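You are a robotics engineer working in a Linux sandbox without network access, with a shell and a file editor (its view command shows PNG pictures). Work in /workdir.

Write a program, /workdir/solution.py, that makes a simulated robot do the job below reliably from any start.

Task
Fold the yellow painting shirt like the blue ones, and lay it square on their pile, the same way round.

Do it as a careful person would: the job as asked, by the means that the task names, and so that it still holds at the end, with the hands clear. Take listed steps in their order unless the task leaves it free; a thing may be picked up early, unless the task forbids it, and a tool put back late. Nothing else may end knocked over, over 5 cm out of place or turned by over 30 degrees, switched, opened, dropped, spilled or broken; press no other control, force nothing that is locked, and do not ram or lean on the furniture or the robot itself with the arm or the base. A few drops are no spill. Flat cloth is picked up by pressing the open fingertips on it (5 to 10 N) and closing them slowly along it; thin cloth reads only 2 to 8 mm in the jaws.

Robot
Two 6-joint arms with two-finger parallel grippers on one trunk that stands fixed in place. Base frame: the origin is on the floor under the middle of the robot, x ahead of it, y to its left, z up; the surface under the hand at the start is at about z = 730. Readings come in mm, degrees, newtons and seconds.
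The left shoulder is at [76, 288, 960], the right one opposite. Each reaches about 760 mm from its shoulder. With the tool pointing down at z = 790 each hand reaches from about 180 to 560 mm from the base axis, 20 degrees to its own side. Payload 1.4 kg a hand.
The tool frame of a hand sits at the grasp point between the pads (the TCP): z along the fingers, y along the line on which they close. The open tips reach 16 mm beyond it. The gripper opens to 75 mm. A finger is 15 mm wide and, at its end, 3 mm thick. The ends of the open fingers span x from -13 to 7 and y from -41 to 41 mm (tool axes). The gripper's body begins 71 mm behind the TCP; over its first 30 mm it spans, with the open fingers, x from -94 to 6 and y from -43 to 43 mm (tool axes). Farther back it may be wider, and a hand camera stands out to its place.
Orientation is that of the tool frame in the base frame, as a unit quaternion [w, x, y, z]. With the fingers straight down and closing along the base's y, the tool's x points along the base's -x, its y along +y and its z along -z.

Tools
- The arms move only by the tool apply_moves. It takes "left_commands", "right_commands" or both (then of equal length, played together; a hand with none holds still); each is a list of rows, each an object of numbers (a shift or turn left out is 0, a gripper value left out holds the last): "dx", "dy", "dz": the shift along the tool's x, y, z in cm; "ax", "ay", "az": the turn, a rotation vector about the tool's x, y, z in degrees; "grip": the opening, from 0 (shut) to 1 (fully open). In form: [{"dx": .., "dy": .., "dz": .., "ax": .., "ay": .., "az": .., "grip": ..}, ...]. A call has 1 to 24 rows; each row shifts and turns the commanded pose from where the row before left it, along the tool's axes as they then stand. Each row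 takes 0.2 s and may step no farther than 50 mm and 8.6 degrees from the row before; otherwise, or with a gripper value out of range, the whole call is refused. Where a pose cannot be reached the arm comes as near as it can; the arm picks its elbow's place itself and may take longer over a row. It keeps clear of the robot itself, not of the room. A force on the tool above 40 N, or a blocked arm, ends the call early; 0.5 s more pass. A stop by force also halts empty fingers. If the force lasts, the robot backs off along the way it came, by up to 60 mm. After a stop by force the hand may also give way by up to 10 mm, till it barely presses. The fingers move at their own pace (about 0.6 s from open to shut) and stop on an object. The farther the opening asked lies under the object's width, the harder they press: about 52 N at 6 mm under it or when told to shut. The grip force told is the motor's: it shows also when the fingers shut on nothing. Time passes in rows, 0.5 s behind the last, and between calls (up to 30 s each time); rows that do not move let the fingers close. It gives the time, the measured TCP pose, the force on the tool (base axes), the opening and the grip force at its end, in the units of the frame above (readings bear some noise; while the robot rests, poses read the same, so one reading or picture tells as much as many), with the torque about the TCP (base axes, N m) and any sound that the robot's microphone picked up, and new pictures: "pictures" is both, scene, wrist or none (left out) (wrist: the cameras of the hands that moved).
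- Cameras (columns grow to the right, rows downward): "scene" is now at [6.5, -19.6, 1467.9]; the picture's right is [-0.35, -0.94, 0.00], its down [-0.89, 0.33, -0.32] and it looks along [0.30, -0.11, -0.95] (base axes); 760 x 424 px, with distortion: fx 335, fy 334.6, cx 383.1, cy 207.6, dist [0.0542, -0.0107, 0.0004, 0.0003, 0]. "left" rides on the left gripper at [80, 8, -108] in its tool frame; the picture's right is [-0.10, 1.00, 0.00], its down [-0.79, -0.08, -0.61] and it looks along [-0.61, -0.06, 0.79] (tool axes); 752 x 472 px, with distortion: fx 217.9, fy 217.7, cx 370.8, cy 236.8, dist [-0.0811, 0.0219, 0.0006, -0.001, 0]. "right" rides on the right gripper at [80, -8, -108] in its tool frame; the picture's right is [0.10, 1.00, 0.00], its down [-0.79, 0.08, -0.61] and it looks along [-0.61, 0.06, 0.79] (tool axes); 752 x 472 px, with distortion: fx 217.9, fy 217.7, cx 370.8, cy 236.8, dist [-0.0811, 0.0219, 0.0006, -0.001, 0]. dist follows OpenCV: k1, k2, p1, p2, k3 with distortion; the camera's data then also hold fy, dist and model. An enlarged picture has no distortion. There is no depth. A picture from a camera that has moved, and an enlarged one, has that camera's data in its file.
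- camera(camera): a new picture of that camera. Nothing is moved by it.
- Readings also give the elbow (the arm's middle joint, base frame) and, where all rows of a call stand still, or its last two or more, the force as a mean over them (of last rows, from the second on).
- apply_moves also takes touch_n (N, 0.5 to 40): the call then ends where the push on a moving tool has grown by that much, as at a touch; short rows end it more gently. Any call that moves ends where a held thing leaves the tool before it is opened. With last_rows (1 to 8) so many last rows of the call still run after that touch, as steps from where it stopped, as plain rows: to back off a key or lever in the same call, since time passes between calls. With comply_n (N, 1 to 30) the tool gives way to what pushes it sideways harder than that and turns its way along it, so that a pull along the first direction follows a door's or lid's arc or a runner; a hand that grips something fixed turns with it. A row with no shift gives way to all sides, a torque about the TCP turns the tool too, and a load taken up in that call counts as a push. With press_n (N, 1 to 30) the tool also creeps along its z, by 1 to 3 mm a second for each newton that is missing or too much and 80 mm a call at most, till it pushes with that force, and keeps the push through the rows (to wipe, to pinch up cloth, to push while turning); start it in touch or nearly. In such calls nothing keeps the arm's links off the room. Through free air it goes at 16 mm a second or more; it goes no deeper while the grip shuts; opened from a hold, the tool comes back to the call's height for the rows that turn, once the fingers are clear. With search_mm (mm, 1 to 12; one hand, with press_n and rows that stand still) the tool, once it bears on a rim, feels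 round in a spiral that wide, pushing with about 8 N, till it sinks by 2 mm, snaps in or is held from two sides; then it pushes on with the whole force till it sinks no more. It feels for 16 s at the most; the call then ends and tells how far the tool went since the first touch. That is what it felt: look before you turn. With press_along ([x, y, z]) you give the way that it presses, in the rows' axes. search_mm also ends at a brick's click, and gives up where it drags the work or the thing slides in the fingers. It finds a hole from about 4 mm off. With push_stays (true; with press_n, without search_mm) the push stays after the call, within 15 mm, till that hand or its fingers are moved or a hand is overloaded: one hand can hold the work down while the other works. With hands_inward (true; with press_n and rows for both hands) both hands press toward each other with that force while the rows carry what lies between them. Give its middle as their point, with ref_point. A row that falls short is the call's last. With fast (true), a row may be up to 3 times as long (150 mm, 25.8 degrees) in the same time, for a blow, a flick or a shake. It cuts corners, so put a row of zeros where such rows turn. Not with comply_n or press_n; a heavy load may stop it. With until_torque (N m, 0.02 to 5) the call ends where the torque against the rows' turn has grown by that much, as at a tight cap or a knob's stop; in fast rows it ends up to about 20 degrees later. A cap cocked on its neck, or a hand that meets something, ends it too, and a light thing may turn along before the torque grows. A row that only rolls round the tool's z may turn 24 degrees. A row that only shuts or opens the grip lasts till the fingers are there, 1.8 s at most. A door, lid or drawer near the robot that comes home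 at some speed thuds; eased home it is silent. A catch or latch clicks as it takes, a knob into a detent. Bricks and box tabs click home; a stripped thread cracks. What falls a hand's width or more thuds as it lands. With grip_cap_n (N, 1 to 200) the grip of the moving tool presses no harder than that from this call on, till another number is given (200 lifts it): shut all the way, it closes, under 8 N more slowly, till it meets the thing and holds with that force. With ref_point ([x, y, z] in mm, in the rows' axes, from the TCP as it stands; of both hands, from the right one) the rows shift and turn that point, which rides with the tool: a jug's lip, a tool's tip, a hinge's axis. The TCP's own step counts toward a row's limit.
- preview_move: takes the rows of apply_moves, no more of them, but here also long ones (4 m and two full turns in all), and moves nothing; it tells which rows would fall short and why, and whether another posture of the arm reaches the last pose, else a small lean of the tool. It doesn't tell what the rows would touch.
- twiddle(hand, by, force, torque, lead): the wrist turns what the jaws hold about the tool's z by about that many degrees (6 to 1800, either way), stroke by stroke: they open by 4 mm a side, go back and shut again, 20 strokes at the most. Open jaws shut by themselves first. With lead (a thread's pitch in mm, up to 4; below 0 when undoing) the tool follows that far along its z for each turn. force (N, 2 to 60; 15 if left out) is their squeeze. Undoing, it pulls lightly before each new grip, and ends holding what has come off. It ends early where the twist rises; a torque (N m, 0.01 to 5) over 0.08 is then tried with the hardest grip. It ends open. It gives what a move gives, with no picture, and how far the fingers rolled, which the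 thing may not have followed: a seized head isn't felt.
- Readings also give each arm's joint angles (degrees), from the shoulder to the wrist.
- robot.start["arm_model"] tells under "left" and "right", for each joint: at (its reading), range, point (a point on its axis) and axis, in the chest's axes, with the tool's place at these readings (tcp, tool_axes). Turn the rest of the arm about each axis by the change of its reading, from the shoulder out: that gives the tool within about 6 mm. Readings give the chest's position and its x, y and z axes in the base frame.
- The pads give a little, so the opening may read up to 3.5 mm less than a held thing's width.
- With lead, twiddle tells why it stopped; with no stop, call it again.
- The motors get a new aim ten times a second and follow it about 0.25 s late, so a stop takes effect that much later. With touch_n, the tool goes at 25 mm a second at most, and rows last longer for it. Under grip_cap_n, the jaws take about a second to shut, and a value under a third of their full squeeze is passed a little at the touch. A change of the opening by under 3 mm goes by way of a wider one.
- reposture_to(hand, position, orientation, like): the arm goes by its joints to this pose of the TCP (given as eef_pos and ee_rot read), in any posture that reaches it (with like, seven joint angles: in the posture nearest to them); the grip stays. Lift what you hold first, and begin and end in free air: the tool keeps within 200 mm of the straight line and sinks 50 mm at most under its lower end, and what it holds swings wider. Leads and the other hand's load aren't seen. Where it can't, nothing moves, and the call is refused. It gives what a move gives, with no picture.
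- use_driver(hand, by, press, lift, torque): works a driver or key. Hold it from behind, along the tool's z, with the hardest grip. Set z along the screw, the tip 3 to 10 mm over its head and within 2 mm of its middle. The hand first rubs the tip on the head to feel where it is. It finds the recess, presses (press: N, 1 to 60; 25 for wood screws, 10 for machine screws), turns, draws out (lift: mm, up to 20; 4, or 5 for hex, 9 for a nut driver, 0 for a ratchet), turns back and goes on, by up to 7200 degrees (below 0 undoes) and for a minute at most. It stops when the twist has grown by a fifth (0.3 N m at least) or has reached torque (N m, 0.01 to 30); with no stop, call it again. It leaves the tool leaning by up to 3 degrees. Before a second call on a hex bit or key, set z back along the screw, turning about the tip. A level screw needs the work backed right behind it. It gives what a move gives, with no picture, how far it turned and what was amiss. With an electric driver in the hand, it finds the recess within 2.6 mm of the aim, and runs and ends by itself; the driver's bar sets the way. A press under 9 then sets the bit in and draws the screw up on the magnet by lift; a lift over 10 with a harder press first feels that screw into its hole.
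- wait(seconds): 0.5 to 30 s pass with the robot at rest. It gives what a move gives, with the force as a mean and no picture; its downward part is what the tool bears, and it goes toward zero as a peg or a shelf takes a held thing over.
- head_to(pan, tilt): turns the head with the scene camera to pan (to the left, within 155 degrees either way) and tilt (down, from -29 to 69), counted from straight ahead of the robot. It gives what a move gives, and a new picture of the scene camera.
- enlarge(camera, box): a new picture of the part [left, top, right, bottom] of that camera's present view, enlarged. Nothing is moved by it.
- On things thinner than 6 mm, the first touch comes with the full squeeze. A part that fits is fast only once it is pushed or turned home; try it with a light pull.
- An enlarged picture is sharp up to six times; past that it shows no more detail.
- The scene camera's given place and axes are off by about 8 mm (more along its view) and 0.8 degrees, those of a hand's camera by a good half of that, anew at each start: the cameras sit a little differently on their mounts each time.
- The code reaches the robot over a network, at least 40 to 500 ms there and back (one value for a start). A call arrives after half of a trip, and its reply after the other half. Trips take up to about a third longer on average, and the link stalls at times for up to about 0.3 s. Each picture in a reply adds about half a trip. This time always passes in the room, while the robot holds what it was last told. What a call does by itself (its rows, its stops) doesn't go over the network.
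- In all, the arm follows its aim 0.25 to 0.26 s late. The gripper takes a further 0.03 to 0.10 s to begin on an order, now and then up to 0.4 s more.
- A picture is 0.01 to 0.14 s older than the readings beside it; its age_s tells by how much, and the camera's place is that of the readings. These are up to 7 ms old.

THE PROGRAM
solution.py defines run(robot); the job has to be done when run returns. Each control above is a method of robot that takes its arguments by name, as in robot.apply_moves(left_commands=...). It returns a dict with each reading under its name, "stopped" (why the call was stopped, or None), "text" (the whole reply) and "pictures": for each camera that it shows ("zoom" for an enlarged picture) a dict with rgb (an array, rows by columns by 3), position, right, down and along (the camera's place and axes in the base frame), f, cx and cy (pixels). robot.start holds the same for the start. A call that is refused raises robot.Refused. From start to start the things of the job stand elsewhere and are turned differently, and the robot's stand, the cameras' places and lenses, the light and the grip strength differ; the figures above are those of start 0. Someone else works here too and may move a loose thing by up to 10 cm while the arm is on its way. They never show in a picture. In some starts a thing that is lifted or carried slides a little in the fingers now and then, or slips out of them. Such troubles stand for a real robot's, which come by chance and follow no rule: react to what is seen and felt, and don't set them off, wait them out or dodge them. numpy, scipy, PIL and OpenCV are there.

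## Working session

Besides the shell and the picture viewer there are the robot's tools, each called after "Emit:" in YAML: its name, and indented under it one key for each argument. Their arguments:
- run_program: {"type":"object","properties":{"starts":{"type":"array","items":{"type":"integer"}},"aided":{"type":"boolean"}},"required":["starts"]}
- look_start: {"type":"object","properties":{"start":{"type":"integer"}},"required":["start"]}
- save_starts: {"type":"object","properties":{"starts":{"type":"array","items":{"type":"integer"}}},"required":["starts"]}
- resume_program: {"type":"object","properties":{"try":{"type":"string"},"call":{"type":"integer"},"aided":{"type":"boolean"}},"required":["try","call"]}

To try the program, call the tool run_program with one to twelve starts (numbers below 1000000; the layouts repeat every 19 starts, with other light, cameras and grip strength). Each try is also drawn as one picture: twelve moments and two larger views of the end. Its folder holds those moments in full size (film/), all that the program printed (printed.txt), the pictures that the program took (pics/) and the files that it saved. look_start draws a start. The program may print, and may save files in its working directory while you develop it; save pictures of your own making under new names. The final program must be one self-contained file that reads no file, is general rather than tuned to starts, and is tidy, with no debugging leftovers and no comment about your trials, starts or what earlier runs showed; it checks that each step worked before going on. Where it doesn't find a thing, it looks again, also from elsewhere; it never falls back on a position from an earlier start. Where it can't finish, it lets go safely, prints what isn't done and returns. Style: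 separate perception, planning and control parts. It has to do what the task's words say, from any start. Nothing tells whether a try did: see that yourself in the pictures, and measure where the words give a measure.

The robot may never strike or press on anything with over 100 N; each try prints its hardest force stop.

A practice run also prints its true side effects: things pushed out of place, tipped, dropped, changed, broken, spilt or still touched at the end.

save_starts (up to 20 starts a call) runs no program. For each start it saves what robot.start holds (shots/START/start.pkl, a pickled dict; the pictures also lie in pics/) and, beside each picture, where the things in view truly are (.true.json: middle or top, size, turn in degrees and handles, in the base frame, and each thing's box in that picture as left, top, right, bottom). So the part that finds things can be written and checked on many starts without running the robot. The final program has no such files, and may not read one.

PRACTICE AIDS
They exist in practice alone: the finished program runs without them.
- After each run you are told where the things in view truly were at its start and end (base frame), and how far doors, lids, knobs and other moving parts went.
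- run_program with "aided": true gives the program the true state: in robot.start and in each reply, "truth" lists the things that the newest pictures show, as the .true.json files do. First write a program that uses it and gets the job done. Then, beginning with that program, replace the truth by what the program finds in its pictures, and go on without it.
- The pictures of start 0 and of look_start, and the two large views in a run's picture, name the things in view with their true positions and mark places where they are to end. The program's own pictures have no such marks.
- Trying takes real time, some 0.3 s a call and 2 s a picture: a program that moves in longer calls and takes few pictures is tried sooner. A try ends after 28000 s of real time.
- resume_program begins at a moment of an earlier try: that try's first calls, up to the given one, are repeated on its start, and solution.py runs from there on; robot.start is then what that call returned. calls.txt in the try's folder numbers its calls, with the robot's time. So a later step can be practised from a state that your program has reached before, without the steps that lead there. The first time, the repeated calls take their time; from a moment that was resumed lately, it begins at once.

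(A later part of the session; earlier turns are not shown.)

```bash
cd /workdir && ls && ls src dev && cat dev/build.sh && cat dev/var.py && wc -l src/* && cat src/d_control.py
```

```text
dev
pics
runs
shots
solution.py
src
src_F
src_P1
src_P2
src_P3
src_P4
src_P5
src_P6
src_P7
src_P7_before
start0
dev:
all.sh
build.sh
c22.py
cal.py
camerr.py
cr.py
dry.py
dry2.py
dryall.sh
dryflow.py
e1.py
e10.py
e2.py
e3.py
e4.py
e5.py
e6.py
e7.py
e8.py
e9.py
ed.py
f22.py
fin.py
final_031.py
final_036.py
g22.py
held.py
hv.py
ik.py
judge.py
kin.py
lib0.py
lv.py
m.py
mod.py
o.py
ov.py
p1.py
p2.py
p3.py
pc.py
pick.sh
plan0.py
re20.py
seen.py
selfc.py
selffit.py
st.py
sz.py
t1.py
t10.py
t11.py
t12.py
t13.py
t14.py
t15.py
t16.py
t17.py
t2.py
t3.py
t4.py
t5.py
t6.py
t7.py
t8.py
t9.py
tail.py
three.sh
tr.py
var.py
var21.py
vis.py
w.py
w.sh
z.py

src:
a_head.py
b_perception.py
c_planning.py
d_control.py
cd /workdir; cat src/a_head.py src/b_perception.py src/c_planning.py src/d_control.py > solution.py
if [ "$1" != final ]; then cat dev/tail.py dev/var.py >> solution.py; fi
_A=dict(FLAP_INSETS={LEFT:(24,19),RIGHT:(-2,30)},FLAP_ENDS={LEFT:(-76,12),RIGHT:(-26,20)})
_VARIANTS={i:_A for i in range(19)}
  119 src/a_head.py
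  353 src/b_perception.py
  485 src/c_planning.py
  378 src/d_control.py
 1335 total
# ======================================================================================
# Control: the robot
# ======================================================================================

FULL_OPENING, RELEASE_OPENING = 75.0, 28.0
HEAD_TURNS = ((-8, 60), (-25, 62), (12, 56))
TABLE_AREA = ((200, -600), (740, 440))
HOVER = 70
OFF_TRUNK = (70, 0, 30)
WIGGLE = 0.12


class Rig:
    """The robot: what its hands were last told, what they read, and how far that is from the truth."""

    def __init__(self, robot):
        self.robot, self.reply = robot, robot.start
        self.told = {hand: self.read(hand) for hand in BOTH}
        self.adrift = set()   # the hands that fell short of what they were told
        self.scene = None
        self.scene_shift = np.zeros(3)
        self.errors = {hand: HandError(hand) for hand in BOTH}
        self.room = Room(self.errors)

    # ---- readings

    def read(self, hand):
        axes = Rotation.from_quat(np.roll(self.reply[hand + "_ee_rot"], -1)).as_matrix()
        return Pose(np.array(self.reply[hand + "_eef_pos"]) + axes @ TIP_IN_TOOL, axes)

    def opening(self, hand):
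        return self.reply[hand + "_width"]

    def true(self, hand):
        return self.errors[hand].as_true(self.read(hand))

    def blockers(self, camera="scene"):
        return np.vstack([sight_blockers(hand, self.true(hand), self.opening(hand), hand == camera) for hand in BOTH])

    # ---- looking

    def turn_head(self, pan, tilt):
        self.scene = View(self.robot.head_to(pan=pan, tilt=tilt)["pictures"]["scene"])

    def look(self, points):
        """An enlarged scene picture of the table round these points."""
        (x0, y0), (x1, y1) = np.min(points, 0), np.max(points, 0)
        corners = self.scene.pixels([(x, y, TABLE_Z + 20) for x in (x0, x1) for y in (y0, y1)])
        size = np.array(self.scene.rgb.shape[1::-1])
        box = np.r_[np.clip(corners.min(0) - 16, 0, size - 40), np.clip(corners.max(0) + 16, 40, size)]
        view = View(self.robot.enlarge(camera="scene", box=[int(edge) for edge in box])["pictures"]["zoom"])
        view.position += self.scene_shift
        return view

    def look_from(self, hand):
        """A picture from a hand's camera, with that camera where it is thought truly to be."""
        view, read, error = View(self.robot.camera(camera=hand)["pictures"][hand]), self.read(hand), self.errors[hand]
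        if error.camera is None and self.opening(hand) > 60:
            error.camera = camera_shift(view, read, self.opening(hand))
        if error.camera is not None:
            view.position += read.axes @ error.camera
        true = self.true(hand)
        turn = true.axes @ read.axes.T
        view.position, view.axes = true.tip + turn @ (view.position - read.tip), view.axes @ turn.T
        return view

    def sight(self, hand, shape):
        """Where a hand truly is, told by its camera's view of a shape; None if that does not show."""
        doubt = FIRST_DOUBT if not self.errors[hand].known else FLAT_DOUBT if shape.flat else THICK_DOUBT
        true, fitting = locate_hand(self.look_from(hand), self.true(hand), shape, self.blockers(hand), doubt)
        return true if fitting > 0.6 else None

    def sees_in_place(self, shape):
        """Whether the hands' cameras find a shape where it is thought to lie. A flat one also corrects the hands."""
        in_place = False
        for hand in BOTH:
            true = self.sight(hand, shape)
            if true is not None and np.linalg.norm(true.less(self.true(hand)) * [1, 1, 0, 0, 0, 3]) < 14:
                in_place = True
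                if shape.flat:
                    self.errors[hand].learn(self.read(hand), true)
        return in_place

    # ---- moving

    def play(self, rows):
        """Send rows for one hand or both. Gives None, or why they were stopped."""
        for first in range(0, len(next(iter(rows.values()))), 24):
            commands = {hand + "_commands": part[first:first + 24] for hand, part in rows.items()}
            self.reply = self.robot.apply_moves(**commands)
            self.adrift |= {hand for hand in rows if hand + " hand out of reach" in self.reply["text"]}
            if self.reply["stopped"]:
                self.told.update({hand: self.read(hand) for hand in rows})
                return self.reply["stopped"]
        return None

    def go_through(self, poses, stride, opening=None, pushes=False):
        """Move through poses as read; each hand's list begins with the pose it was last told."""
        rows = rows_for(poses, stride)
        if opening is not None:
            for part in rows.values():
                part[0]["grip"] = opening / FULL_OPENING
        self.told.update({hand: way[-1] for hand, way in poses.items()})
        hindrance = self.play(rows)
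        if hindrance:
            raise Trouble(hindrance)
        if self.adrift and not pushes:
            missed = max(np.linalg.norm(self.told[hand].tip - self.read(hand).tip) for hand in self.adrift)
            self.told.update({hand: self.read(hand) for hand in self.adrift})
            self.adrift = set()
            if missed > 35:
                raise Trouble("a place was out of reach")

    def route(self, keys):
        """The poses to ask for so that the true fingertips pass through keys."""
        ways = plan_route({hand: self.errors[hand].as_true(self.told[hand]) for hand in BOTH}, keys, self.room)
        return {hand: [self.told[hand], *map(self.errors[hand].as_read, way[1:])] for hand, way in ways.items()}

    def follow(self, keys, stride, opening=None):
        self.go_through(self.route(keys), stride, opening)

    def here(self, hand):
        return key_of(self.errors[hand].as_true(self.told[hand]))

    def travel(self, goal, opening=None):
        """Move empty hands to a key, high over everything on the table."""
        keys = [{hand: self.here(hand).toward(key, share) for hand, key in goal.items()} for share in (0.03, 0.88)]
        nearest = PLATE[1, 0] + 60
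        near_plate = min(key.tip[0] for pair in keys for key in pair.values()) < nearest
        least = (nearest, -np.inf, PLATE[1, 2] + 45 if near_plate else PILE_TOP + 90)
        keys = [{hand: replace(key, tip=np.maximum(key.tip, least)) for hand, key in pair.items()} for pair in keys]
        self.follow(keys + [goal], 46, opening)

    def park(self):
        """Take the hands out of the view; if they are hindered, by way of a place farther from the trunk."""
        away = {hand: key for hand, key in PARKED.items() if np.linalg.norm(self.here(hand).tip - key.tip) > 25}
        if not away:
            return
        try:
            self.travel(away)
        except Trouble:
            self.go_through({hand: [self.told[hand], self.told[hand].shifted(OFF_TRUNK)] for hand in away}, 20)
            self.travel(away)

    def settle(self, keys):
        """Ask for as much more as the soft arms have stayed behind these keys."""
        lags = {hand: np.clip(key.tip - self.true(hand).tip, -15, 15) for hand, key in keys.items()}
        if max(map(np.linalg.norm, lags.values())) > 5:
            self.go_through({hand: [self.told[hand], self.told[hand].shifted(0.8 * lag)]
                             for hand, lag in lags.items()}, 10)

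    # ---- gripping

    def touch(self, grips, opening):
        """Set the open fingertips lightly on the cloth, making up for the arms' lag. Gives the poses aimed at."""
        ways = self.route([{hand: key.raised(height) for hand, key in grips.items()} for height in (36, 0)])
        aims = {hand: way[-1] for hand, way in ways.items()}
        self.go_through({hand: ways[hand][:-2] + [aim.raised(36), aim.raised(22)] for hand, aim in aims.items()},
                        16, opening)
        aims = {hand: Pose(aim.tip + at(np.clip(aim.tip - self.read(hand).tip, -10, 10), 0), aim.axes)
                for hand, aim in aims.items()}
        self.go_through({hand: [self.told[hand], aim.raised(14), aim, pushing(hand, aim.raised(-3), 3)]
                         for hand, aim in aims.items()}, 11, pushes=True)
        return aims

    def shut(self, aims, opening, force):
        """Push the fingertips on the cloth, close them slowly along it, and take the push off."""
        resting = {hand: Pose(at(aim.tip, self.read(hand).tip[2]), aim.axes) for hand, aim in aims.items()}
        self.go_through({hand: [self.told[hand], pushing(hand, pose, force)] for hand, pose in resting.items()},
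                        12, pushes=True)
        rows = [{"grip": float(grip), "dz": WIGGLE * (-1) ** i}
                for i, grip in enumerate(np.linspace(opening / FULL_OPENING, 0, 5)[1:])]
        if self.play({hand: rows for hand in aims}):
            self.play({hand: [{"grip": 0.0}] for hand in aims})
        with suppress(Trouble):   # cloth that escapes here shows in the opening
            self.go_through({hand: [self.told[hand], aim.raised(12)] for hand, aim in aims.items()}, 25)

    def pinch(self, grips, opening, thinnest):
        """Pinch up cloth at each grip; a hand that got too little tries again, wider and harder."""
        for attempt in range(4):
            wide = opening + 5 * attempt
            self.shut(self.touch(grips, wide), wide, 7 + attempt)
            grips = {hand: key for hand, key in grips.items() if self.opening(hand) < thinnest[hand] - 0.2 * attempt}
            if not grips:
                return
            self.play({hand: [{"grip": wide / FULL_OPENING}] for hand in grips})
        raise Trouble("the cloth could not be pinched up")

    def carry(self, keys, stride):
        self.follow(keys, stride)
        if min(self.opening(hand) for hand in keys[0]) < 0.5:
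            raise Trouble("the cloth slipped out of the fingers")

    def let_go(self, strokes):
        """Open the jaws while they stroke the cloth's edge outward, and draw them off."""
        self.follow([{hand: replace(self.here(hand).shifted(stroke), firmness=10) for hand, stroke in strokes.items()}],
                    max(20, *map(np.linalg.norm, strokes.values())) / 5, RELEASE_OPENING)
        ways_out = {}
        for hand, stroke in strokes.items():
            back = -self.true(hand).axes[:, 2]
            ways_out[hand] = back if back @ stroke > -0.3 * np.linalg.norm(stroke) else UP
        self.follow([{hand: replace(self.here(hand).shifted(back * way + height * UP), firmness=3)
                      for hand, way in ways_out.items()} for back, height in ((22, 4), (35, 22), (45, 60))], 20)

    def put_down(self):
        """Lower what the hands hold till it lies on the table or the pile, and let go of it."""
        holding = {hand: self.here(hand) for hand in BOTH if self.opening(hand) < 20}
        for key in holding.values():
            place = np.maximum(key.tip[:2], (PLATE[1, 0] + 110, -np.inf))
            key.tip = at(place, min(key.tip[2], self.room.resting(place)[2] + 45))
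        if holding:
            with suppress(Trouble):
                self.follow([holding], 20)
            self.play({hand: [{"grip": 0.5}] for hand in holding})
            self.follow([{hand: self.here(hand).raised(70) for hand in holding}], 20)


# ======================================================================================
# Control: the job
# ======================================================================================

# For each stage: how wide the jaws open to pinch, and the least that each hand must then hold.
PINCHES = {OPEN: (40, {LEFT: 2.75, RIGHT: 2.75}), HALF_FOLDED: (40, {LEFT: 1.4, RIGHT: 3.05}),
           STRIP: (38, {LEFT: 2.9, RIGHT: 2.1}), PACKET: (46, {LEFT: 3.4, RIGHT: 3.4})}
MOST_HOLDS = 9


class Job:
    def __init__(self, robot):
        self.rig = Rig(robot)
        self.doubted = None   # a shape that the hands' cameras did not find in its place

    # ---- looking

    def find_pile(self, view):
        """Note where the pile is and which way round it lies, if all of it shows in this view."""
        rig, seen = self.rig, find_cloth(view, BLUE_HUE, PILE_HEIGHTS)
        blue = seen and find_cloth(rig.look(seen.outline), BLUE_HUE, PILE_HEIGHTS)
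        if blue and blue.area > 30e3 and blue.holes:
            rig.room.pile = fit_rectangle(blue, collar_heading(blue))

    def survey(self):
        """Clear the view and find the pile and the shirt, with the head turned elsewhere if need be."""
        rig = self.rig
        rig.park()
        for attempt, (pan, tilt) in enumerate(HEAD_TURNS):
            if attempt or rig.scene is None:
                rig.turn_head(pan, tilt)
            view = rig.look(TABLE_AREA)
            if rig.room.pile is None:
                self.find_pile(view)
            seen = find_cloth(view, YELLOW_HUE, RIM_HEIGHTS[OPEN])
            shirt = seen and rig.room.pile and recognise_shirt(rig.look(seen.outline), rig.blockers(), rig.room.pile)
            if shirt:
                return shirt
        return None

    def calibrate(self, shirt):
        """Correct the scene camera's place by the open shirt's size, and by where the hands see it."""
        rig, camera = self.rig, self.rig.scene
        shift = camera.axes[2] * (camera.position[2] - CLOTH_Z) * (1 / shirt.scale - 1) / camera.axes[2, 2]
        shirt = self.shift_scene(shift, shirt)
        toward_shirt = (0, shirt.frame.to_base((150, 0))[1] / 2, 0)
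        rig.travel({hand: key.shifted(toward_shirt) for hand, key in OVERLOOKING.items()}, FULL_OPENING)
        sightings = {hand: (rig.read(hand), rig.sight(hand, shirt.shape)) for hand in BOTH}
        if any(true is None for _, true in sightings.values()):
            raise Trouble("a hand's camera did not find the shirt")
        again = self.survey()
        if again is None or again.stage != OPEN or np.percentile(shirt.shape.beyond(again.shape.outline), 90) > 5:
            raise Trouble("the shirt was moved")
        for hand, sighting in sightings.items():
            rig.errors[hand].learn(*sighting)
        shift = at(-np.mean([error.causes[6:] for error in rig.errors.values()], 0), 0)
        for error in rig.errors.values():
            error.causes[6:] += shift
        return self.shift_scene(shift, again)

    def shift_scene(self, shift, shirt):
        rig = self.rig
        rig.scene_shift += shift
        shirt.view.position += shift
        rig.room.pile.origin += shift[:2]
        return recognise_shirt(shirt.view, shirt.balls, rig.room.pile) or shirt

    # ---- the holds

    def take(self, grips, shirt):
        """Pinch the shirt at the grips, unless it is no longer where the last look found it."""
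        rig = self.rig
        opening, thinnest = PINCHES[shirt.stage]
        rig.travel({hand: key.raised(HOVER) for hand, key in grips.items()}, opening)
        confirmed = self.doubted is not None and np.percentile(abs(self.doubted.beyond(shirt.shape.outline)), 90) < 4
        if not rig.sees_in_place(shirt.shape) and not confirmed:
            self.doubted = shirt.shape
            raise Trouble("the shirt seems to have been moved")
        rig.pinch(grips, opening, thinnest)

    def fold_first_side(self, shirt):
        rig = self.rig
        if not all(error.known for error in rig.errors.values()):
            shirt = self.calibrate(shirt)
        plan = FirstFold(shirt.frame, rig.room)
        self.take(plan.grips, shirt)
        rig.carry(plan.lift(), 34)
        rig.carry(plan.lay(), 26)
        rig.let_go(plan.strokes)

    def fold_second_side(self, shirt):
        rig = self.rig
        plan = SecondFold(shirt.frame, shirt.shape.outline, rig.room)
        self.take(plan.grips, shirt)
        rig.carry(plan.lay(), 26)
        last = plan.drawn_to_width(rig.true(LEFT).tip, find_hem(rig.look_from(LEFT), shirt.frame))
        rig.carry([last], 12)
        rig.settle(last)
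        rig.let_go(plan.strokes)

    def fold_across(self, shirt):
        rig = self.rig
        plan = CrossFold(shirt.frame, shirt.shape, rig.room)
        self.take(plan.grips, shirt)
        rig.carry(plan.draw(), 26)
        way = plan.lay(find_hem(rig.look_from(LEFT), plan.drawn_hem))
        rig.carry(way, 26)
        rig.settle(way[-1])
        rig.let_go(plan.strokes)

    def stack(self, shirt):
        rig = self.rig
        self.find_pile(rig.look(TABLE_AREA))
        pile, plan = rig.room.pile, Tow(shirt.frame, rig.room)
        self.take(plan.grips, shirt)
        if lies_elsewhere(pile, rig.look(pile.surroundings(100))):
            raise Trouble("the pile was moved")
        way = plan.toward(pile)
        rig.carry(way, 22)
        rig.settle(way[-1])
        self.square_up(plan, pile)
        rig.let_go(plan.strokes)

    def square_up(self, plan, pile):
        """Look how the packet trails, and draw it the last of the way so that it comes to lie square."""
        rig, expected, aim = self.rig, plan.goal(pile, TRAILS_SHORT), plan.goal(pile)
        view = rig.look(expected.surroundings(50))
        shape = find_cloth(view, YELLOW_HUE, RIM_HEIGHTS[STACKED])
        if shape is not None:
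            rim = shape.open_rim(view, rig.blockers())
            off = fit_trailing(expected, rim[expected.to_own(rim)[:, 0] > -50]) * (0.6, 1, 0.7)
            aim = Frame(aim.to_base(-off[:2]), aim.heading - off[2])
        last = plan.hands(aim, END_HEIGHT)
        rig.carry([last], 8)
        rig.settle(last)

    def run(self):
        """Gives None when the shirt lies neatly on the pile, else what is not done."""
        holds = {OPEN: self.fold_first_side, HALF_FOLDED: self.fold_second_side,
                 STRIP: self.fold_across, PACKET: self.stack}
        for _ in range(MOST_HOLDS):
            shirt = self.survey()
            if shirt is None:
                return "the pile or the shirt was not found, or the shirt lies crumpled"
            if shirt.stage == STACKED:
                faults = stacking_faults(shirt, self.rig.room.pile)
                return "the shirt is on the pile, but " + " and ".join(faults) if faults else None
            try:
                holds[shirt.stage](shirt)
            except (Trouble, self.rig.robot.Refused) as trouble:
                print("Looking again:", trouble)
                self.rig.put_down()
        return f"the shirt is {shirt.stage}, and not on the pile"


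def run(robot):
    try:
        undone = Job(robot).run()
    except (Trouble, robot.Refused) as trouble:
        undone = f"the hands could not go on before the shirt was seen on the pile ({trouble})"
    print("Not done: " + undone if undone else "Done: the shirt lies folded on the pile.")
```

```bash
cd /workdir && cat src/a_head.py src/b_perception.py
```

```text
"""Fold the yellow shirt like the blue ones and lay it square on their pile.

The job takes four holds, each with both hands:
1. The shirt is lifted by its right fold line and laid out face down, that side on its back.
2. The other side is turned onto the back, which leaves a strip.
3. The shoulders are turned over onto the hem, which leaves a packet, collar and print on top.
4. The packet is taken by its fold and drawn onto the pile.
Before each hold the hands clear the view, and what is seen of the shirt decides what comes next.

Lengths are in mm and angles in degrees, in the base frame unless said otherwise.
"""
from contextlib import suppress
from dataclasses import dataclass, field, replace
from itertools import product

import cv2
import numpy as np
from scipy import ndimage
from scipy.optimize import least_squares
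from scipy.spatial.distance import cdist
from scipy.spatial.transform import Rotation, Slerp

LEFT, RIGHT = "left", "right"
BOTH = (LEFT, RIGHT)

TABLE_Z = 730.0
CLOTH_Z = TABLE_Z + 2
PILE_TOP = TABLE_Z + 42

# The plate that carries the arms, as two opposite corners.
PLATE = np.array([[-60.0, -400.0, 868.0], [160.0, 400.0, 893.0]])

# The left half of the shirt's cut: distance from the hem, distance from the middle line.
HALF_CUT = np.array([(0, 166.5), (264, 166.5), (248, 204), (340, 262), (400, 163),
                     (436, 70), (451, 54), (439, 32), (435, 0)])
SHIRT_CUT = np.vstack([HALF_CUT, HALF_CUT[-2::-1] * [1, -1]])


class Trouble(Exception):
    """A step did not come out as it should."""


# ======================================================================================
# Geometry
# ======================================================================================

def unit(angle):
    """The horizontal direction with this heading."""
    return np.array([np.cos(np.radians(angle)), np.sin(np.radians(angle))])


def heading_of(vector):
    return float(np.degrees(np.arctan2(vector[1], vector[0])))


def wrap(angle):
    return (angle + 180) % 360 - 180


def at(point, z):
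    return np.array([point[0], point[1], z], float)


@dataclass
class Frame:
    """A place and a heading on the table; coordinates are (along, to the left)."""
    origin: np.ndarray
    heading: float

    @property
    def axes(self):
        return np.array([unit(self.heading), unit(self.heading + 90)])

    def to_base(self, points):
        return self.origin + np.asarray(points, float) @ self.axes

    def to_own(self, points):
        return (np.asarray(points, float) - self.origin) @ self.axes.T


@dataclass
class Rectangle(Frame):
    """A frame in the middle of something oblong."""
    length: float
    width: float

    def beyond(self, points):
        """How far points lie outside the sides; below zero inside."""
        return (abs(self.to_own(points)) - [self.length / 2, self.width / 2]).max(-1)

    def surroundings(self, margin):
        half = np.array([self.length, self.width]) / 2 + margin
        return self.to_base(half * [(1, 1), (1, -1), (-1, -1), (-1, 1)])


TIP_IN_TOOL = np.array([-3.0, 0.0, 16.0])


@dataclass
class Pose:
    """The point between the fingertips, and the tool's axes as columns."""
    tip: np.ndarray
    axes: np.ndarray

    @property
    def tcp(self):
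        return self.tip - self.axes @ TIP_IN_TOOL

    def shifted(self, shift):
        return Pose(self.tip + shift, self.axes)

    def raised(self, height):
        return self.shifted((0, 0, height))

    def less(self, other):
        """The shift and the turn that lead from the other pose to this."""
        return np.r_[self.tip - other.tip, Rotation.from_matrix(self.axes @ other.axes.T).as_rotvec(degrees=True)]


# ======================================================================================
# Perception
# ======================================================================================

YELLOW_HUE, BLUE_HUE = 23, 107
HUE_SPREAD = {YELLOW_HUE: 7, BLUE_HUE: 10}
HEM_STRETCH, CHEST_STRETCH = (12, 42), (300, 370)   # where widths are taken, from the hem


def white_balanced(rgb):
    """The picture without its colour cast, which is told by its greyest parts."""
    pixels = rgb[::4, ::4].reshape(-1, 3).astype(float)
    pixels = np.vstack([pixels[(pixels.max(1) > 60) & (pixels.max(1) < 250)], np.ones(3)])
    colours, grey = pixels / pixels.mean(1, keepdims=True), np.ones(3)
    for _ in range(3):
        distances = np.linalg.norm(colours - grey, axis=1)
        grey = np.median(colours[distances <= np.percentile(distances, 25)], 0)
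    return np.ascontiguousarray(np.clip(rgb / np.clip(grey, 0.7, 1.35), 0, 255), np.uint8)


class View:
    """A picture together with its camera."""

    def __init__(self, picture):
        self.rgb = white_balanced(np.asarray(picture["rgb"]))
        self.position = np.array(picture["position"], float)
        self.axes = np.array([picture[name] for name in ("right", "down", "along")], float)
        self.matrix = np.array([[picture["f"], 0, picture["cx"]],
                                [0, picture.get("fy", picture["f"]), picture["cy"]], [0, 0, 1]])
        self.distortion = np.array(picture.get("dist", np.zeros(5)), float)

    def rays(self, pixels):
        flat = cv2.undistortPointsIter(np.asarray(pixels, float).reshape(-1, 1, 2), self.matrix,
                                       self.distortion, None, None, (3, 50, 1e-8))[:, 0]
        rays = np.c_[flat, np.ones(len(flat))] @ self.axes
        return rays / np.linalg.norm(rays, axis=1, keepdims=True)

    def pixels(self, points):
        own = (np.asarray(points, float) - self.position) @ self.axes.T
        return cv2.projectPoints(own, np.zeros(3), np.zeros(3), self.matrix, self.distortion)[0][:, 0]

    def on_level(self, pixels, z):
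        return hit_level(self.position, self.rays(pixels), z)

    def colour_edges(self, hue):
        """The closed edges, in pixels, of all cloth with this hue."""
        fine = cv2.resize(cv2.GaussianBlur(self.rgb, (3, 3), 0.6), None, fx=2, fy=2)
        hsv = cv2.cvtColor(fine, cv2.COLOR_RGB2HSV).astype(np.int16)
        saturation = hsv[..., 1] * (abs(hsv[..., 0] - hue) <= HUE_SPREAD[hue]) * (hsv[..., 2] > 16)
        strong = saturation[(saturation > 80) & (hsv[..., 2] > 70)]
        limit = 0.58 * np.percentile(strong, 70) if len(strong) else 255
        mask = cv2.medianBlur((saturation > limit).astype(np.uint8), 5)
        contours = cv2.findContours(mask, cv2.RETR_LIST, cv2.CHAIN_APPROX_NONE)[0]
        return [contour[::2, 0] / 2 - 0.25 for contour in contours if len(contour) > 60]


def hit_level(position, rays, z):
    """Where rays from this position come down to the height z."""
    return position[:2] + rays[:, :2] * (z - position[2]) / np.minimum(rays[:, 2:], -0.02)


def hidden(position, points, balls):
    """Which points the plate, or any of the balls (x, y, z, radius), hides from this position."""
    lines = points - position
    with np.errstate(divide="ignore", invalid="ignore"):
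        shares = (PLATE[:, None] + [[[-12]], [[12]]] - position) / lines
    behind_plate = np.maximum(shares.min(0).max(1), 0) < np.minimum(shares.max(0).min(1), 1)
    centres = balls[:, :3] - position
    share = np.clip(lines @ centres.T / (lines ** 2).sum(1, keepdims=True), 0, 1)
    miss = np.linalg.norm(share[..., None] * lines[:, None] - centres, axis=2)
    return behind_plate | (miss < balls[:, 3]).any(1)


def area_of(outline):
    return cv2.contourArea(np.asarray(outline, np.float32))


class Shape:
    """Cloth of one hue seen from above: what all the outlines share, less the holes of the print.

    Its rim may lie at any of the heights; the print lies at the last of them.
    """

    MARGIN = 150

    def __init__(self, hue, heights, outlines, holes=()):
        self.hue, self.heights, self.holes = hue, heights, holes
        self.flat = np.ptp(heights) < 5
        self.corner = np.floor(outlines[0].min(0)) - self.MARGIN
        self.size = (np.ptp(outlines[0], axis=0) + 2 * self.MARGIN).astype(int)[::-1]
        self.grid = np.min([self.draw([outline]) for outline in outlines], 0)
        self.area = float(self.grid.sum())
        self.rim_field = self.distance_field(self.grid)
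        self.print_field = self.distance_field(1 - self.draw(holes))
        rims = cv2.findContours(self.grid, cv2.RETR_EXTERNAL, cv2.CHAIN_APPROX_NONE)[0]
        self.outline = max(rims, key=len)[:, 0] + self.corner if rims else outlines[0]
        self.middle = self.outline.mean(0)

    def draw(self, outlines):
        grid = np.zeros(self.size, np.uint8)
        if len(outlines):
            cv2.fillPoly(grid, [np.round(line - self.corner).astype(np.int32) for line in outlines], 1)
        return grid

    @staticmethod
    def distance_field(grid):
        outside = cv2.distanceTransform(1 - grid, cv2.DIST_L2, 5)
        inside = cv2.distanceTransform(grid, cv2.DIST_L2, 5)
        return cv2.GaussianBlur(np.clip(outside - inside, -400, 400), (0, 0), 1.0)

    def read(self, distances, points):
        return ndimage.map_coordinates(distances, (points - self.corner).T[::-1], output=float,
                                       order=1, mode="nearest")

    def beyond(self, points):
        """How far points lie outside the rim; below zero inside."""
        return self.read(self.rim_field, points)

    def miss(self, position, rays):
        """By how much rays miss the nearest edge of the colour, be it rim or print."""
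        rim = np.min([self.beyond(hit_level(position, rays, z)) for z in self.heights], 0)
        dots = self.read(self.print_field, hit_level(position, rays, self.heights[-1]))
        return np.maximum(rim, dots)

    def open_rim(self, view, balls):
        """The points of the rim where the cloth ends, rather than passes behind the robot."""
        rim = self.outline[::4]
        return rim[~hidden(view.position, np.c_[rim, np.full(len(rim), self.heights[0])], balls)]


def find_cloth(view, hue, heights):
    """The largest piece of cloth with this hue, or None."""
    edges = sorted(view.colour_edges(hue), key=area_of)
    if not edges or area_of(edges[-1]) < 800:
        return None
    rim = edges.pop()
    holes = [view.on_level(edge, heights[-1]) for edge in edges
             if cv2.pointPolygonTest(rim.astype(np.float32), edge.mean(0), True) > 12]
    return Shape(hue, heights, [view.on_level(rim, z) for z in heights],
                 [hole for hole in holes if area_of(hole) > 150])


def fit_cut(outline, rim):
    """Lay the shirt's cut over a rim. Gives the hem's frame, the scale and the share that fits."""
    if len(rim) < 50:
        return Frame(np.zeros(2), 0), 1.0, 0.0
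    cut = Shape(YELLOW_HUE, (CLOTH_Z,), [outline])

    def misfit(x):
        return np.r_[cut.beyond(Frame(x[:2], x[2]).to_own(rim) / (1 + x[3] / 100)), [x[3]] * 5]

    fits = []
    for heading in range(-135, 181, 45):
        x = np.r_[rim.mean(0) - 240 * unit(heading), heading, 0]
        for softness in (20, 2):
            fit = least_squares(misfit, x, loss="cauchy", f_scale=softness, max_nfev=30)
            x = fit.x
        fits.append(fit)
    fit = min(fits, key=lambda fit: fit.cost)
    return Frame(fit.x[:2], wrap(fit.x[2])), 1 + fit.x[3] / 100, float(np.mean(abs(fit.fun) < 6))


def fit_rectangle(shape, heading):
    """The rectangle along a shape's four sides, headed as near to this heading as may be."""
    body = cv2.morphologyEx(shape.grid, cv2.MORPH_OPEN, cv2.getStructuringElement(cv2.MORPH_ELLIPSE, (61, 61)))
    middle, _, turn = cv2.minAreaRect(cv2.findNonZero(body if body.any() else shape.grid))
    frame = Frame(shape.corner + middle, heading + (turn - heading + 45) % 90 - 45)

    def misfit(x):
        return Rectangle(x[:2], *x[2:]).beyond(shape.outline)

    x = np.r_[frame.origin, frame.heading, 2 * np.percentile(abs(frame.to_own(shape.outline)), 90, axis=0)]
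    x = least_squares(misfit, x, loss="cauchy", f_scale=5).x
    return Rectangle(x[:2], *x[2:])


def collar_heading(shape):
    """Roughly where the collar of a folded shirt points: away from its print."""
    dots = np.average([hole.mean(0) for hole in shape.holes], 0, [area_of(hole) for hole in shape.holes])
    return heading_of(shape.middle - dots)


def side_edges(rim, first, last):
    """Where a strip of cloth ends on either side, along this stretch; from its rim, in its own frame."""
    rim = rim[abs(rim[:, 1]) < 160]
    cuts = [rim[abs(rim[:, 0] - along) < 4, 1] for along in np.linspace(first, last, 7)]
    ends = [(cut.min(), cut.max()) for cut in cuts if len(cut)]
    return np.median(ends, 0) if len(ends) > 3 else None


@dataclass
class Hem:
    """Where the shirt ends, and its two side edges next to that, in a frame along the shirt."""
    end: float
    sides: np.ndarray


def find_hem(view, frame):
    """The yellow shirt's hem, which lies near the origin of this frame; None if it does not show."""
    edges = [edge for edge in view.colour_edges(YELLOW_HUE) if area_of(edge) > 150]
    if not edges:
        return None
    rim = frame.to_own(view.on_level(np.vstack(edges), CLOTH_Z + 4))
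    ends, sides = side_edges(rim[:, ::-1], -54, 54), side_edges(rim, *HEM_STRETCH)
    return None if ends is None or sides is None else Hem(ends[0], sides)


def fit_trailing(guess, rim):
    """How a packet that is held by its near end trails, told by a part of its rim: along, to the left, and turned."""
    def cost(along, left, turn):
        moved = replace(guess, origin=guess.to_base((along, left)), heading=guess.heading + turn)
        off_hands = left - 0.4 * guess.length * unit(turn)[1]
        return (np.log1p((moved.beyond(rim) / 8) ** 2).sum() / 3
                + (along / 8) ** 2 + (off_hands / 8) ** 2 + (turn / 6) ** 2)

    return np.array(min(product(range(-20, 21, 4), range(-26, 27, 2), range(-15, 16)), key=lambda way: cost(*way)))


OPEN, HALF_FOLDED, STRIP, PACKET, STACKED = "open", "folded on one side", "a strip", "folded", "on the pile"

FOLD_LINE = 96   # from the shirt's middle line

# How the stages look: the area they cover, their outline or size, and the heights of the cloth's rim.
LEAST_AREAS = {OPEN: 132e3, HALF_FOLDED: 86e3, STRIP: 60e3, PACKET: 24e3}
CUTS = {OPEN: SHIRT_CUT, HALF_FOLDED: np.vstack([[(0, FOLD_LINE - 4), (428, FOLD_LINE - 4)], SHIRT_CUT[5:]])}
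SIZES = {STRIP: (425, 180), PACKET: (220, 185)}
RIM_HEIGHTS = {OPEN: (CLOTH_Z,), HALF_FOLDED: (CLOTH_Z, CLOTH_Z + 4), STRIP: (CLOTH_Z + 1, CLOTH_Z + 9),
               PACKET: (CLOTH_Z + 3, CLOTH_Z + 18), STACKED: (PILE_TOP + 3, PILE_TOP + 18)}
PILE_HEIGHTS = (TABLE_Z + 8, TABLE_Z + 22, PILE_TOP - 5)


@dataclass
class Shirt:
    """The yellow shirt: how far it is folded, its shape, and its frame, which points to the collar."""
    stage: str
    shape: Shape
    frame: Frame
    view: View
    balls: np.ndarray
    scale: float = 1.0


def recognise_shirt(view, balls, pile):
    """The yellow shirt at one of its stages; None if it does not show, or has the shape of no stage."""
    seen = find_cloth(view, YELLOW_HUE, RIM_HEIGHTS[OPEN])
    stage = seen and next((stage for stage, area in LEAST_AREAS.items() if seen.area > area), None)
    if stage is None:
        return None
    if stage in CUTS:
        frame, scale, fitting = fit_cut(CUTS[stage], seen.open_rim(view, balls))
        outline = frame.to_base(SHIRT_CUT * scale) if stage == OPEN and fitting > 0.95 else seen.outline
        shape = Shape(YELLOW_HUE, RIM_HEIGHTS[stage], [outline], seen.holes)
        return Shirt(stage, shape, frame, view, balls, scale) if fitting > 0.35 else None
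    shape = find_cloth(view, YELLOW_HUE, RIM_HEIGHTS[STACKED if pile.beyond(seen.middle) < 10 else stage])
    to_go = np.linalg.norm(shape.middle - pile.origin)
    on_its_way = np.interp(to_go, (0, 320), (pile.heading, 80))   # the packet turns on its way to the pile
    frame = fit_rectangle(shape, -90 if stage == STRIP else on_its_way)
    if to_go < 45:
        return Shirt(STACKED, shape, frame, view, balls)
    misfit = abs(np.subtract(SIZES[stage], (frame.length, frame.width))).max()
    return Shirt(stage, shape, frame, view, balls) if misfit < 60 else None


PILE_ROUNDING = 10   # how much wider the pile is than its fitted outline, whose edges are rounded
EDGE_TOLERANCE, STICKING_TOLERANCE, COLLAR_POINTS = 25, 15, 15


def stacking_faults(shirt, pile):
    """In what ways the shirt on the pile falls short of lying neatly."""
    size = np.array([pile.length, pile.width + PILE_ROUNDING])
    packet, rim = shirt.frame, shirt.shape.outline
    corners = pile.to_own(packet.surroundings(0))
    by_collar = packet.to_own(rim)[:, 0] > packet.length / 2
    measures = {
        "its size differs from the pile's by": (abs(size - (packet.length, packet.width)).max(), EDGE_TOLERANCE),
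        "an edge is off the pile's by": (abs(abs(corners) - size / 2).max(), EDGE_TOLERANCE),
        "a part sticks out by": ((packet.beyond(rim) - COLLAR_POINTS * by_collar).max(), STICKING_TOLERANCE)}
    faults = [f"{what} {amount:.0f} mm" for what, (amount, most) in measures.items() if amount > most]
    if not shirt.shape.holes or abs(wrap(collar_heading(shirt.shape) - pile.heading)) > 60:
        faults.append("its print does not show where the pile's did")
    return faults


def lies_elsewhere(pile, view):
    """Whether the pile, of which the arms may hide much, shows outside its noted place."""
    blue = find_cloth(view, BLUE_HUE, PILE_HEIGHTS)
    return blue is not None and blue.area > 2000 and np.percentile(pile.beyond(blue.outline), 90) > 18


def camera_shift(view, read, opening):
    """How far a hand's camera sits from its stated place, in tool axes, told by the open fingertips."""
    tips = np.array([read.tcp + read.axes @ [4.4, side * (opening / 2 + 2.3), 16] for side in (-1, 1)])
    seen = []
    for column, row in view.pixels(tips).astype(int):
        patch = cv2.GaussianBlur(view.rgb[row - 30:row + 42, column - 38:column + 38].max(2), (3, 3), 0)
        finger, behind = np.percentile(patch, (4, 50))
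        _, labels = cv2.connectedComponents((patch < finger + 0.35 * (behind - finger)).astype(np.uint8))
        rising = labels[-1][labels[-1] > 0]
        if not len(rising):
            return None
        rows, columns = np.nonzero(labels == np.bincount(rising).argmax())
        if rows.min() == 0:
            return None
        seen.append([column - 38 + columns[rows <= rows.min() + 2].mean(), row - 30 + rows.min()])
    across = [np.eye(3) - np.outer(ray, ray) for ray in view.rays(seen)]
    shift = np.linalg.solve(sum(across) + 0.02 * np.eye(3),
                            sum(a @ (tip - view.position) for a, tip in zip(across, tips)))
    return read.axes.T @ shift if np.linalg.norm(shift) < 22 else None


# How far a hand may be from where it is thought to be: along x, y and z, and turned about them.
FIRST_DOUBT = np.array([30, 30, 14, 6, 6, 6])
FLAT_DOUBT = np.array([15, 15, 5, 1.5, 1.5, 1.5])
THICK_DOUBT = np.array([15, 15, 2, 0.5, 0.5, 1.5])


def locate_hand(view, guess, shape, balls, doubt):
    """The true pose of a hand, from where its camera sees a known shape; and the share that fits."""
    edges = view.colour_edges(shape.hue)
    if not edges:
        return guess, 0.0
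    pixels = np.vstack(edges)[::2]
    rays = view.rays(pixels)
    ground = hit_level(view.position, rays, shape.heights[0])
    usable = ((pixels > 3).all(1) & (pixels < np.array(view.rgb.shape[1::-1]) - 4).all(1)
              & (rays[:, 2] < -0.25) & (shape.beyond(ground) < 140)
              & ~hidden(view.position, np.c_[ground, np.full(len(ground), shape.heights[0])], balls))
    rays = rays[usable]
    if len(rays) < 60:
        return guess, 0.0
    weights = np.minimum(1, 1.3 * -rays[:, 2]) ** 1.5
    grain = 2 if shape.flat else 4

    def misfit(x):
        turn = Rotation.from_rotvec(x[3:], degrees=True).as_matrix()
        return weights * shape.miss(guess.tip + x[:3] + turn @ (view.position - guess.tip), rays @ turn.T)

    def softened(x, softness):
        misses = misfit(x)
        return np.r_[misses / np.sqrt((softness ** 2 + misses ** 2) * len(misses) / 60), x / doubt]

    shifts = [np.array([dx, dy, 0, 0, 0, 0.0]) for dx in range(-108, 109, 12) for dy in range(-108, 109, 12)]
    fits = []
    for x in [np.zeros(6)] + sorted(shifts, key=lambda x: (softened(x, 8) ** 2).sum())[:3]:
        for softness in (4 * grain, 2 * grain, grain):
            fit = least_squares(softened, x + 0.01, args=(softness,), x_scale=doubt / 4, max_nfev=25)
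            x = fit.x
        fits.append(fit)
    x = min(fits, key=lambda fit: fit.cost).x
    true = Pose(guess.tip + x[:3], Rotation.from_rotvec(x[3:], degrees=True).as_matrix() @ guess.axes)
    return true, float(np.mean(abs(misfit(x)) < 2 * grain))
```

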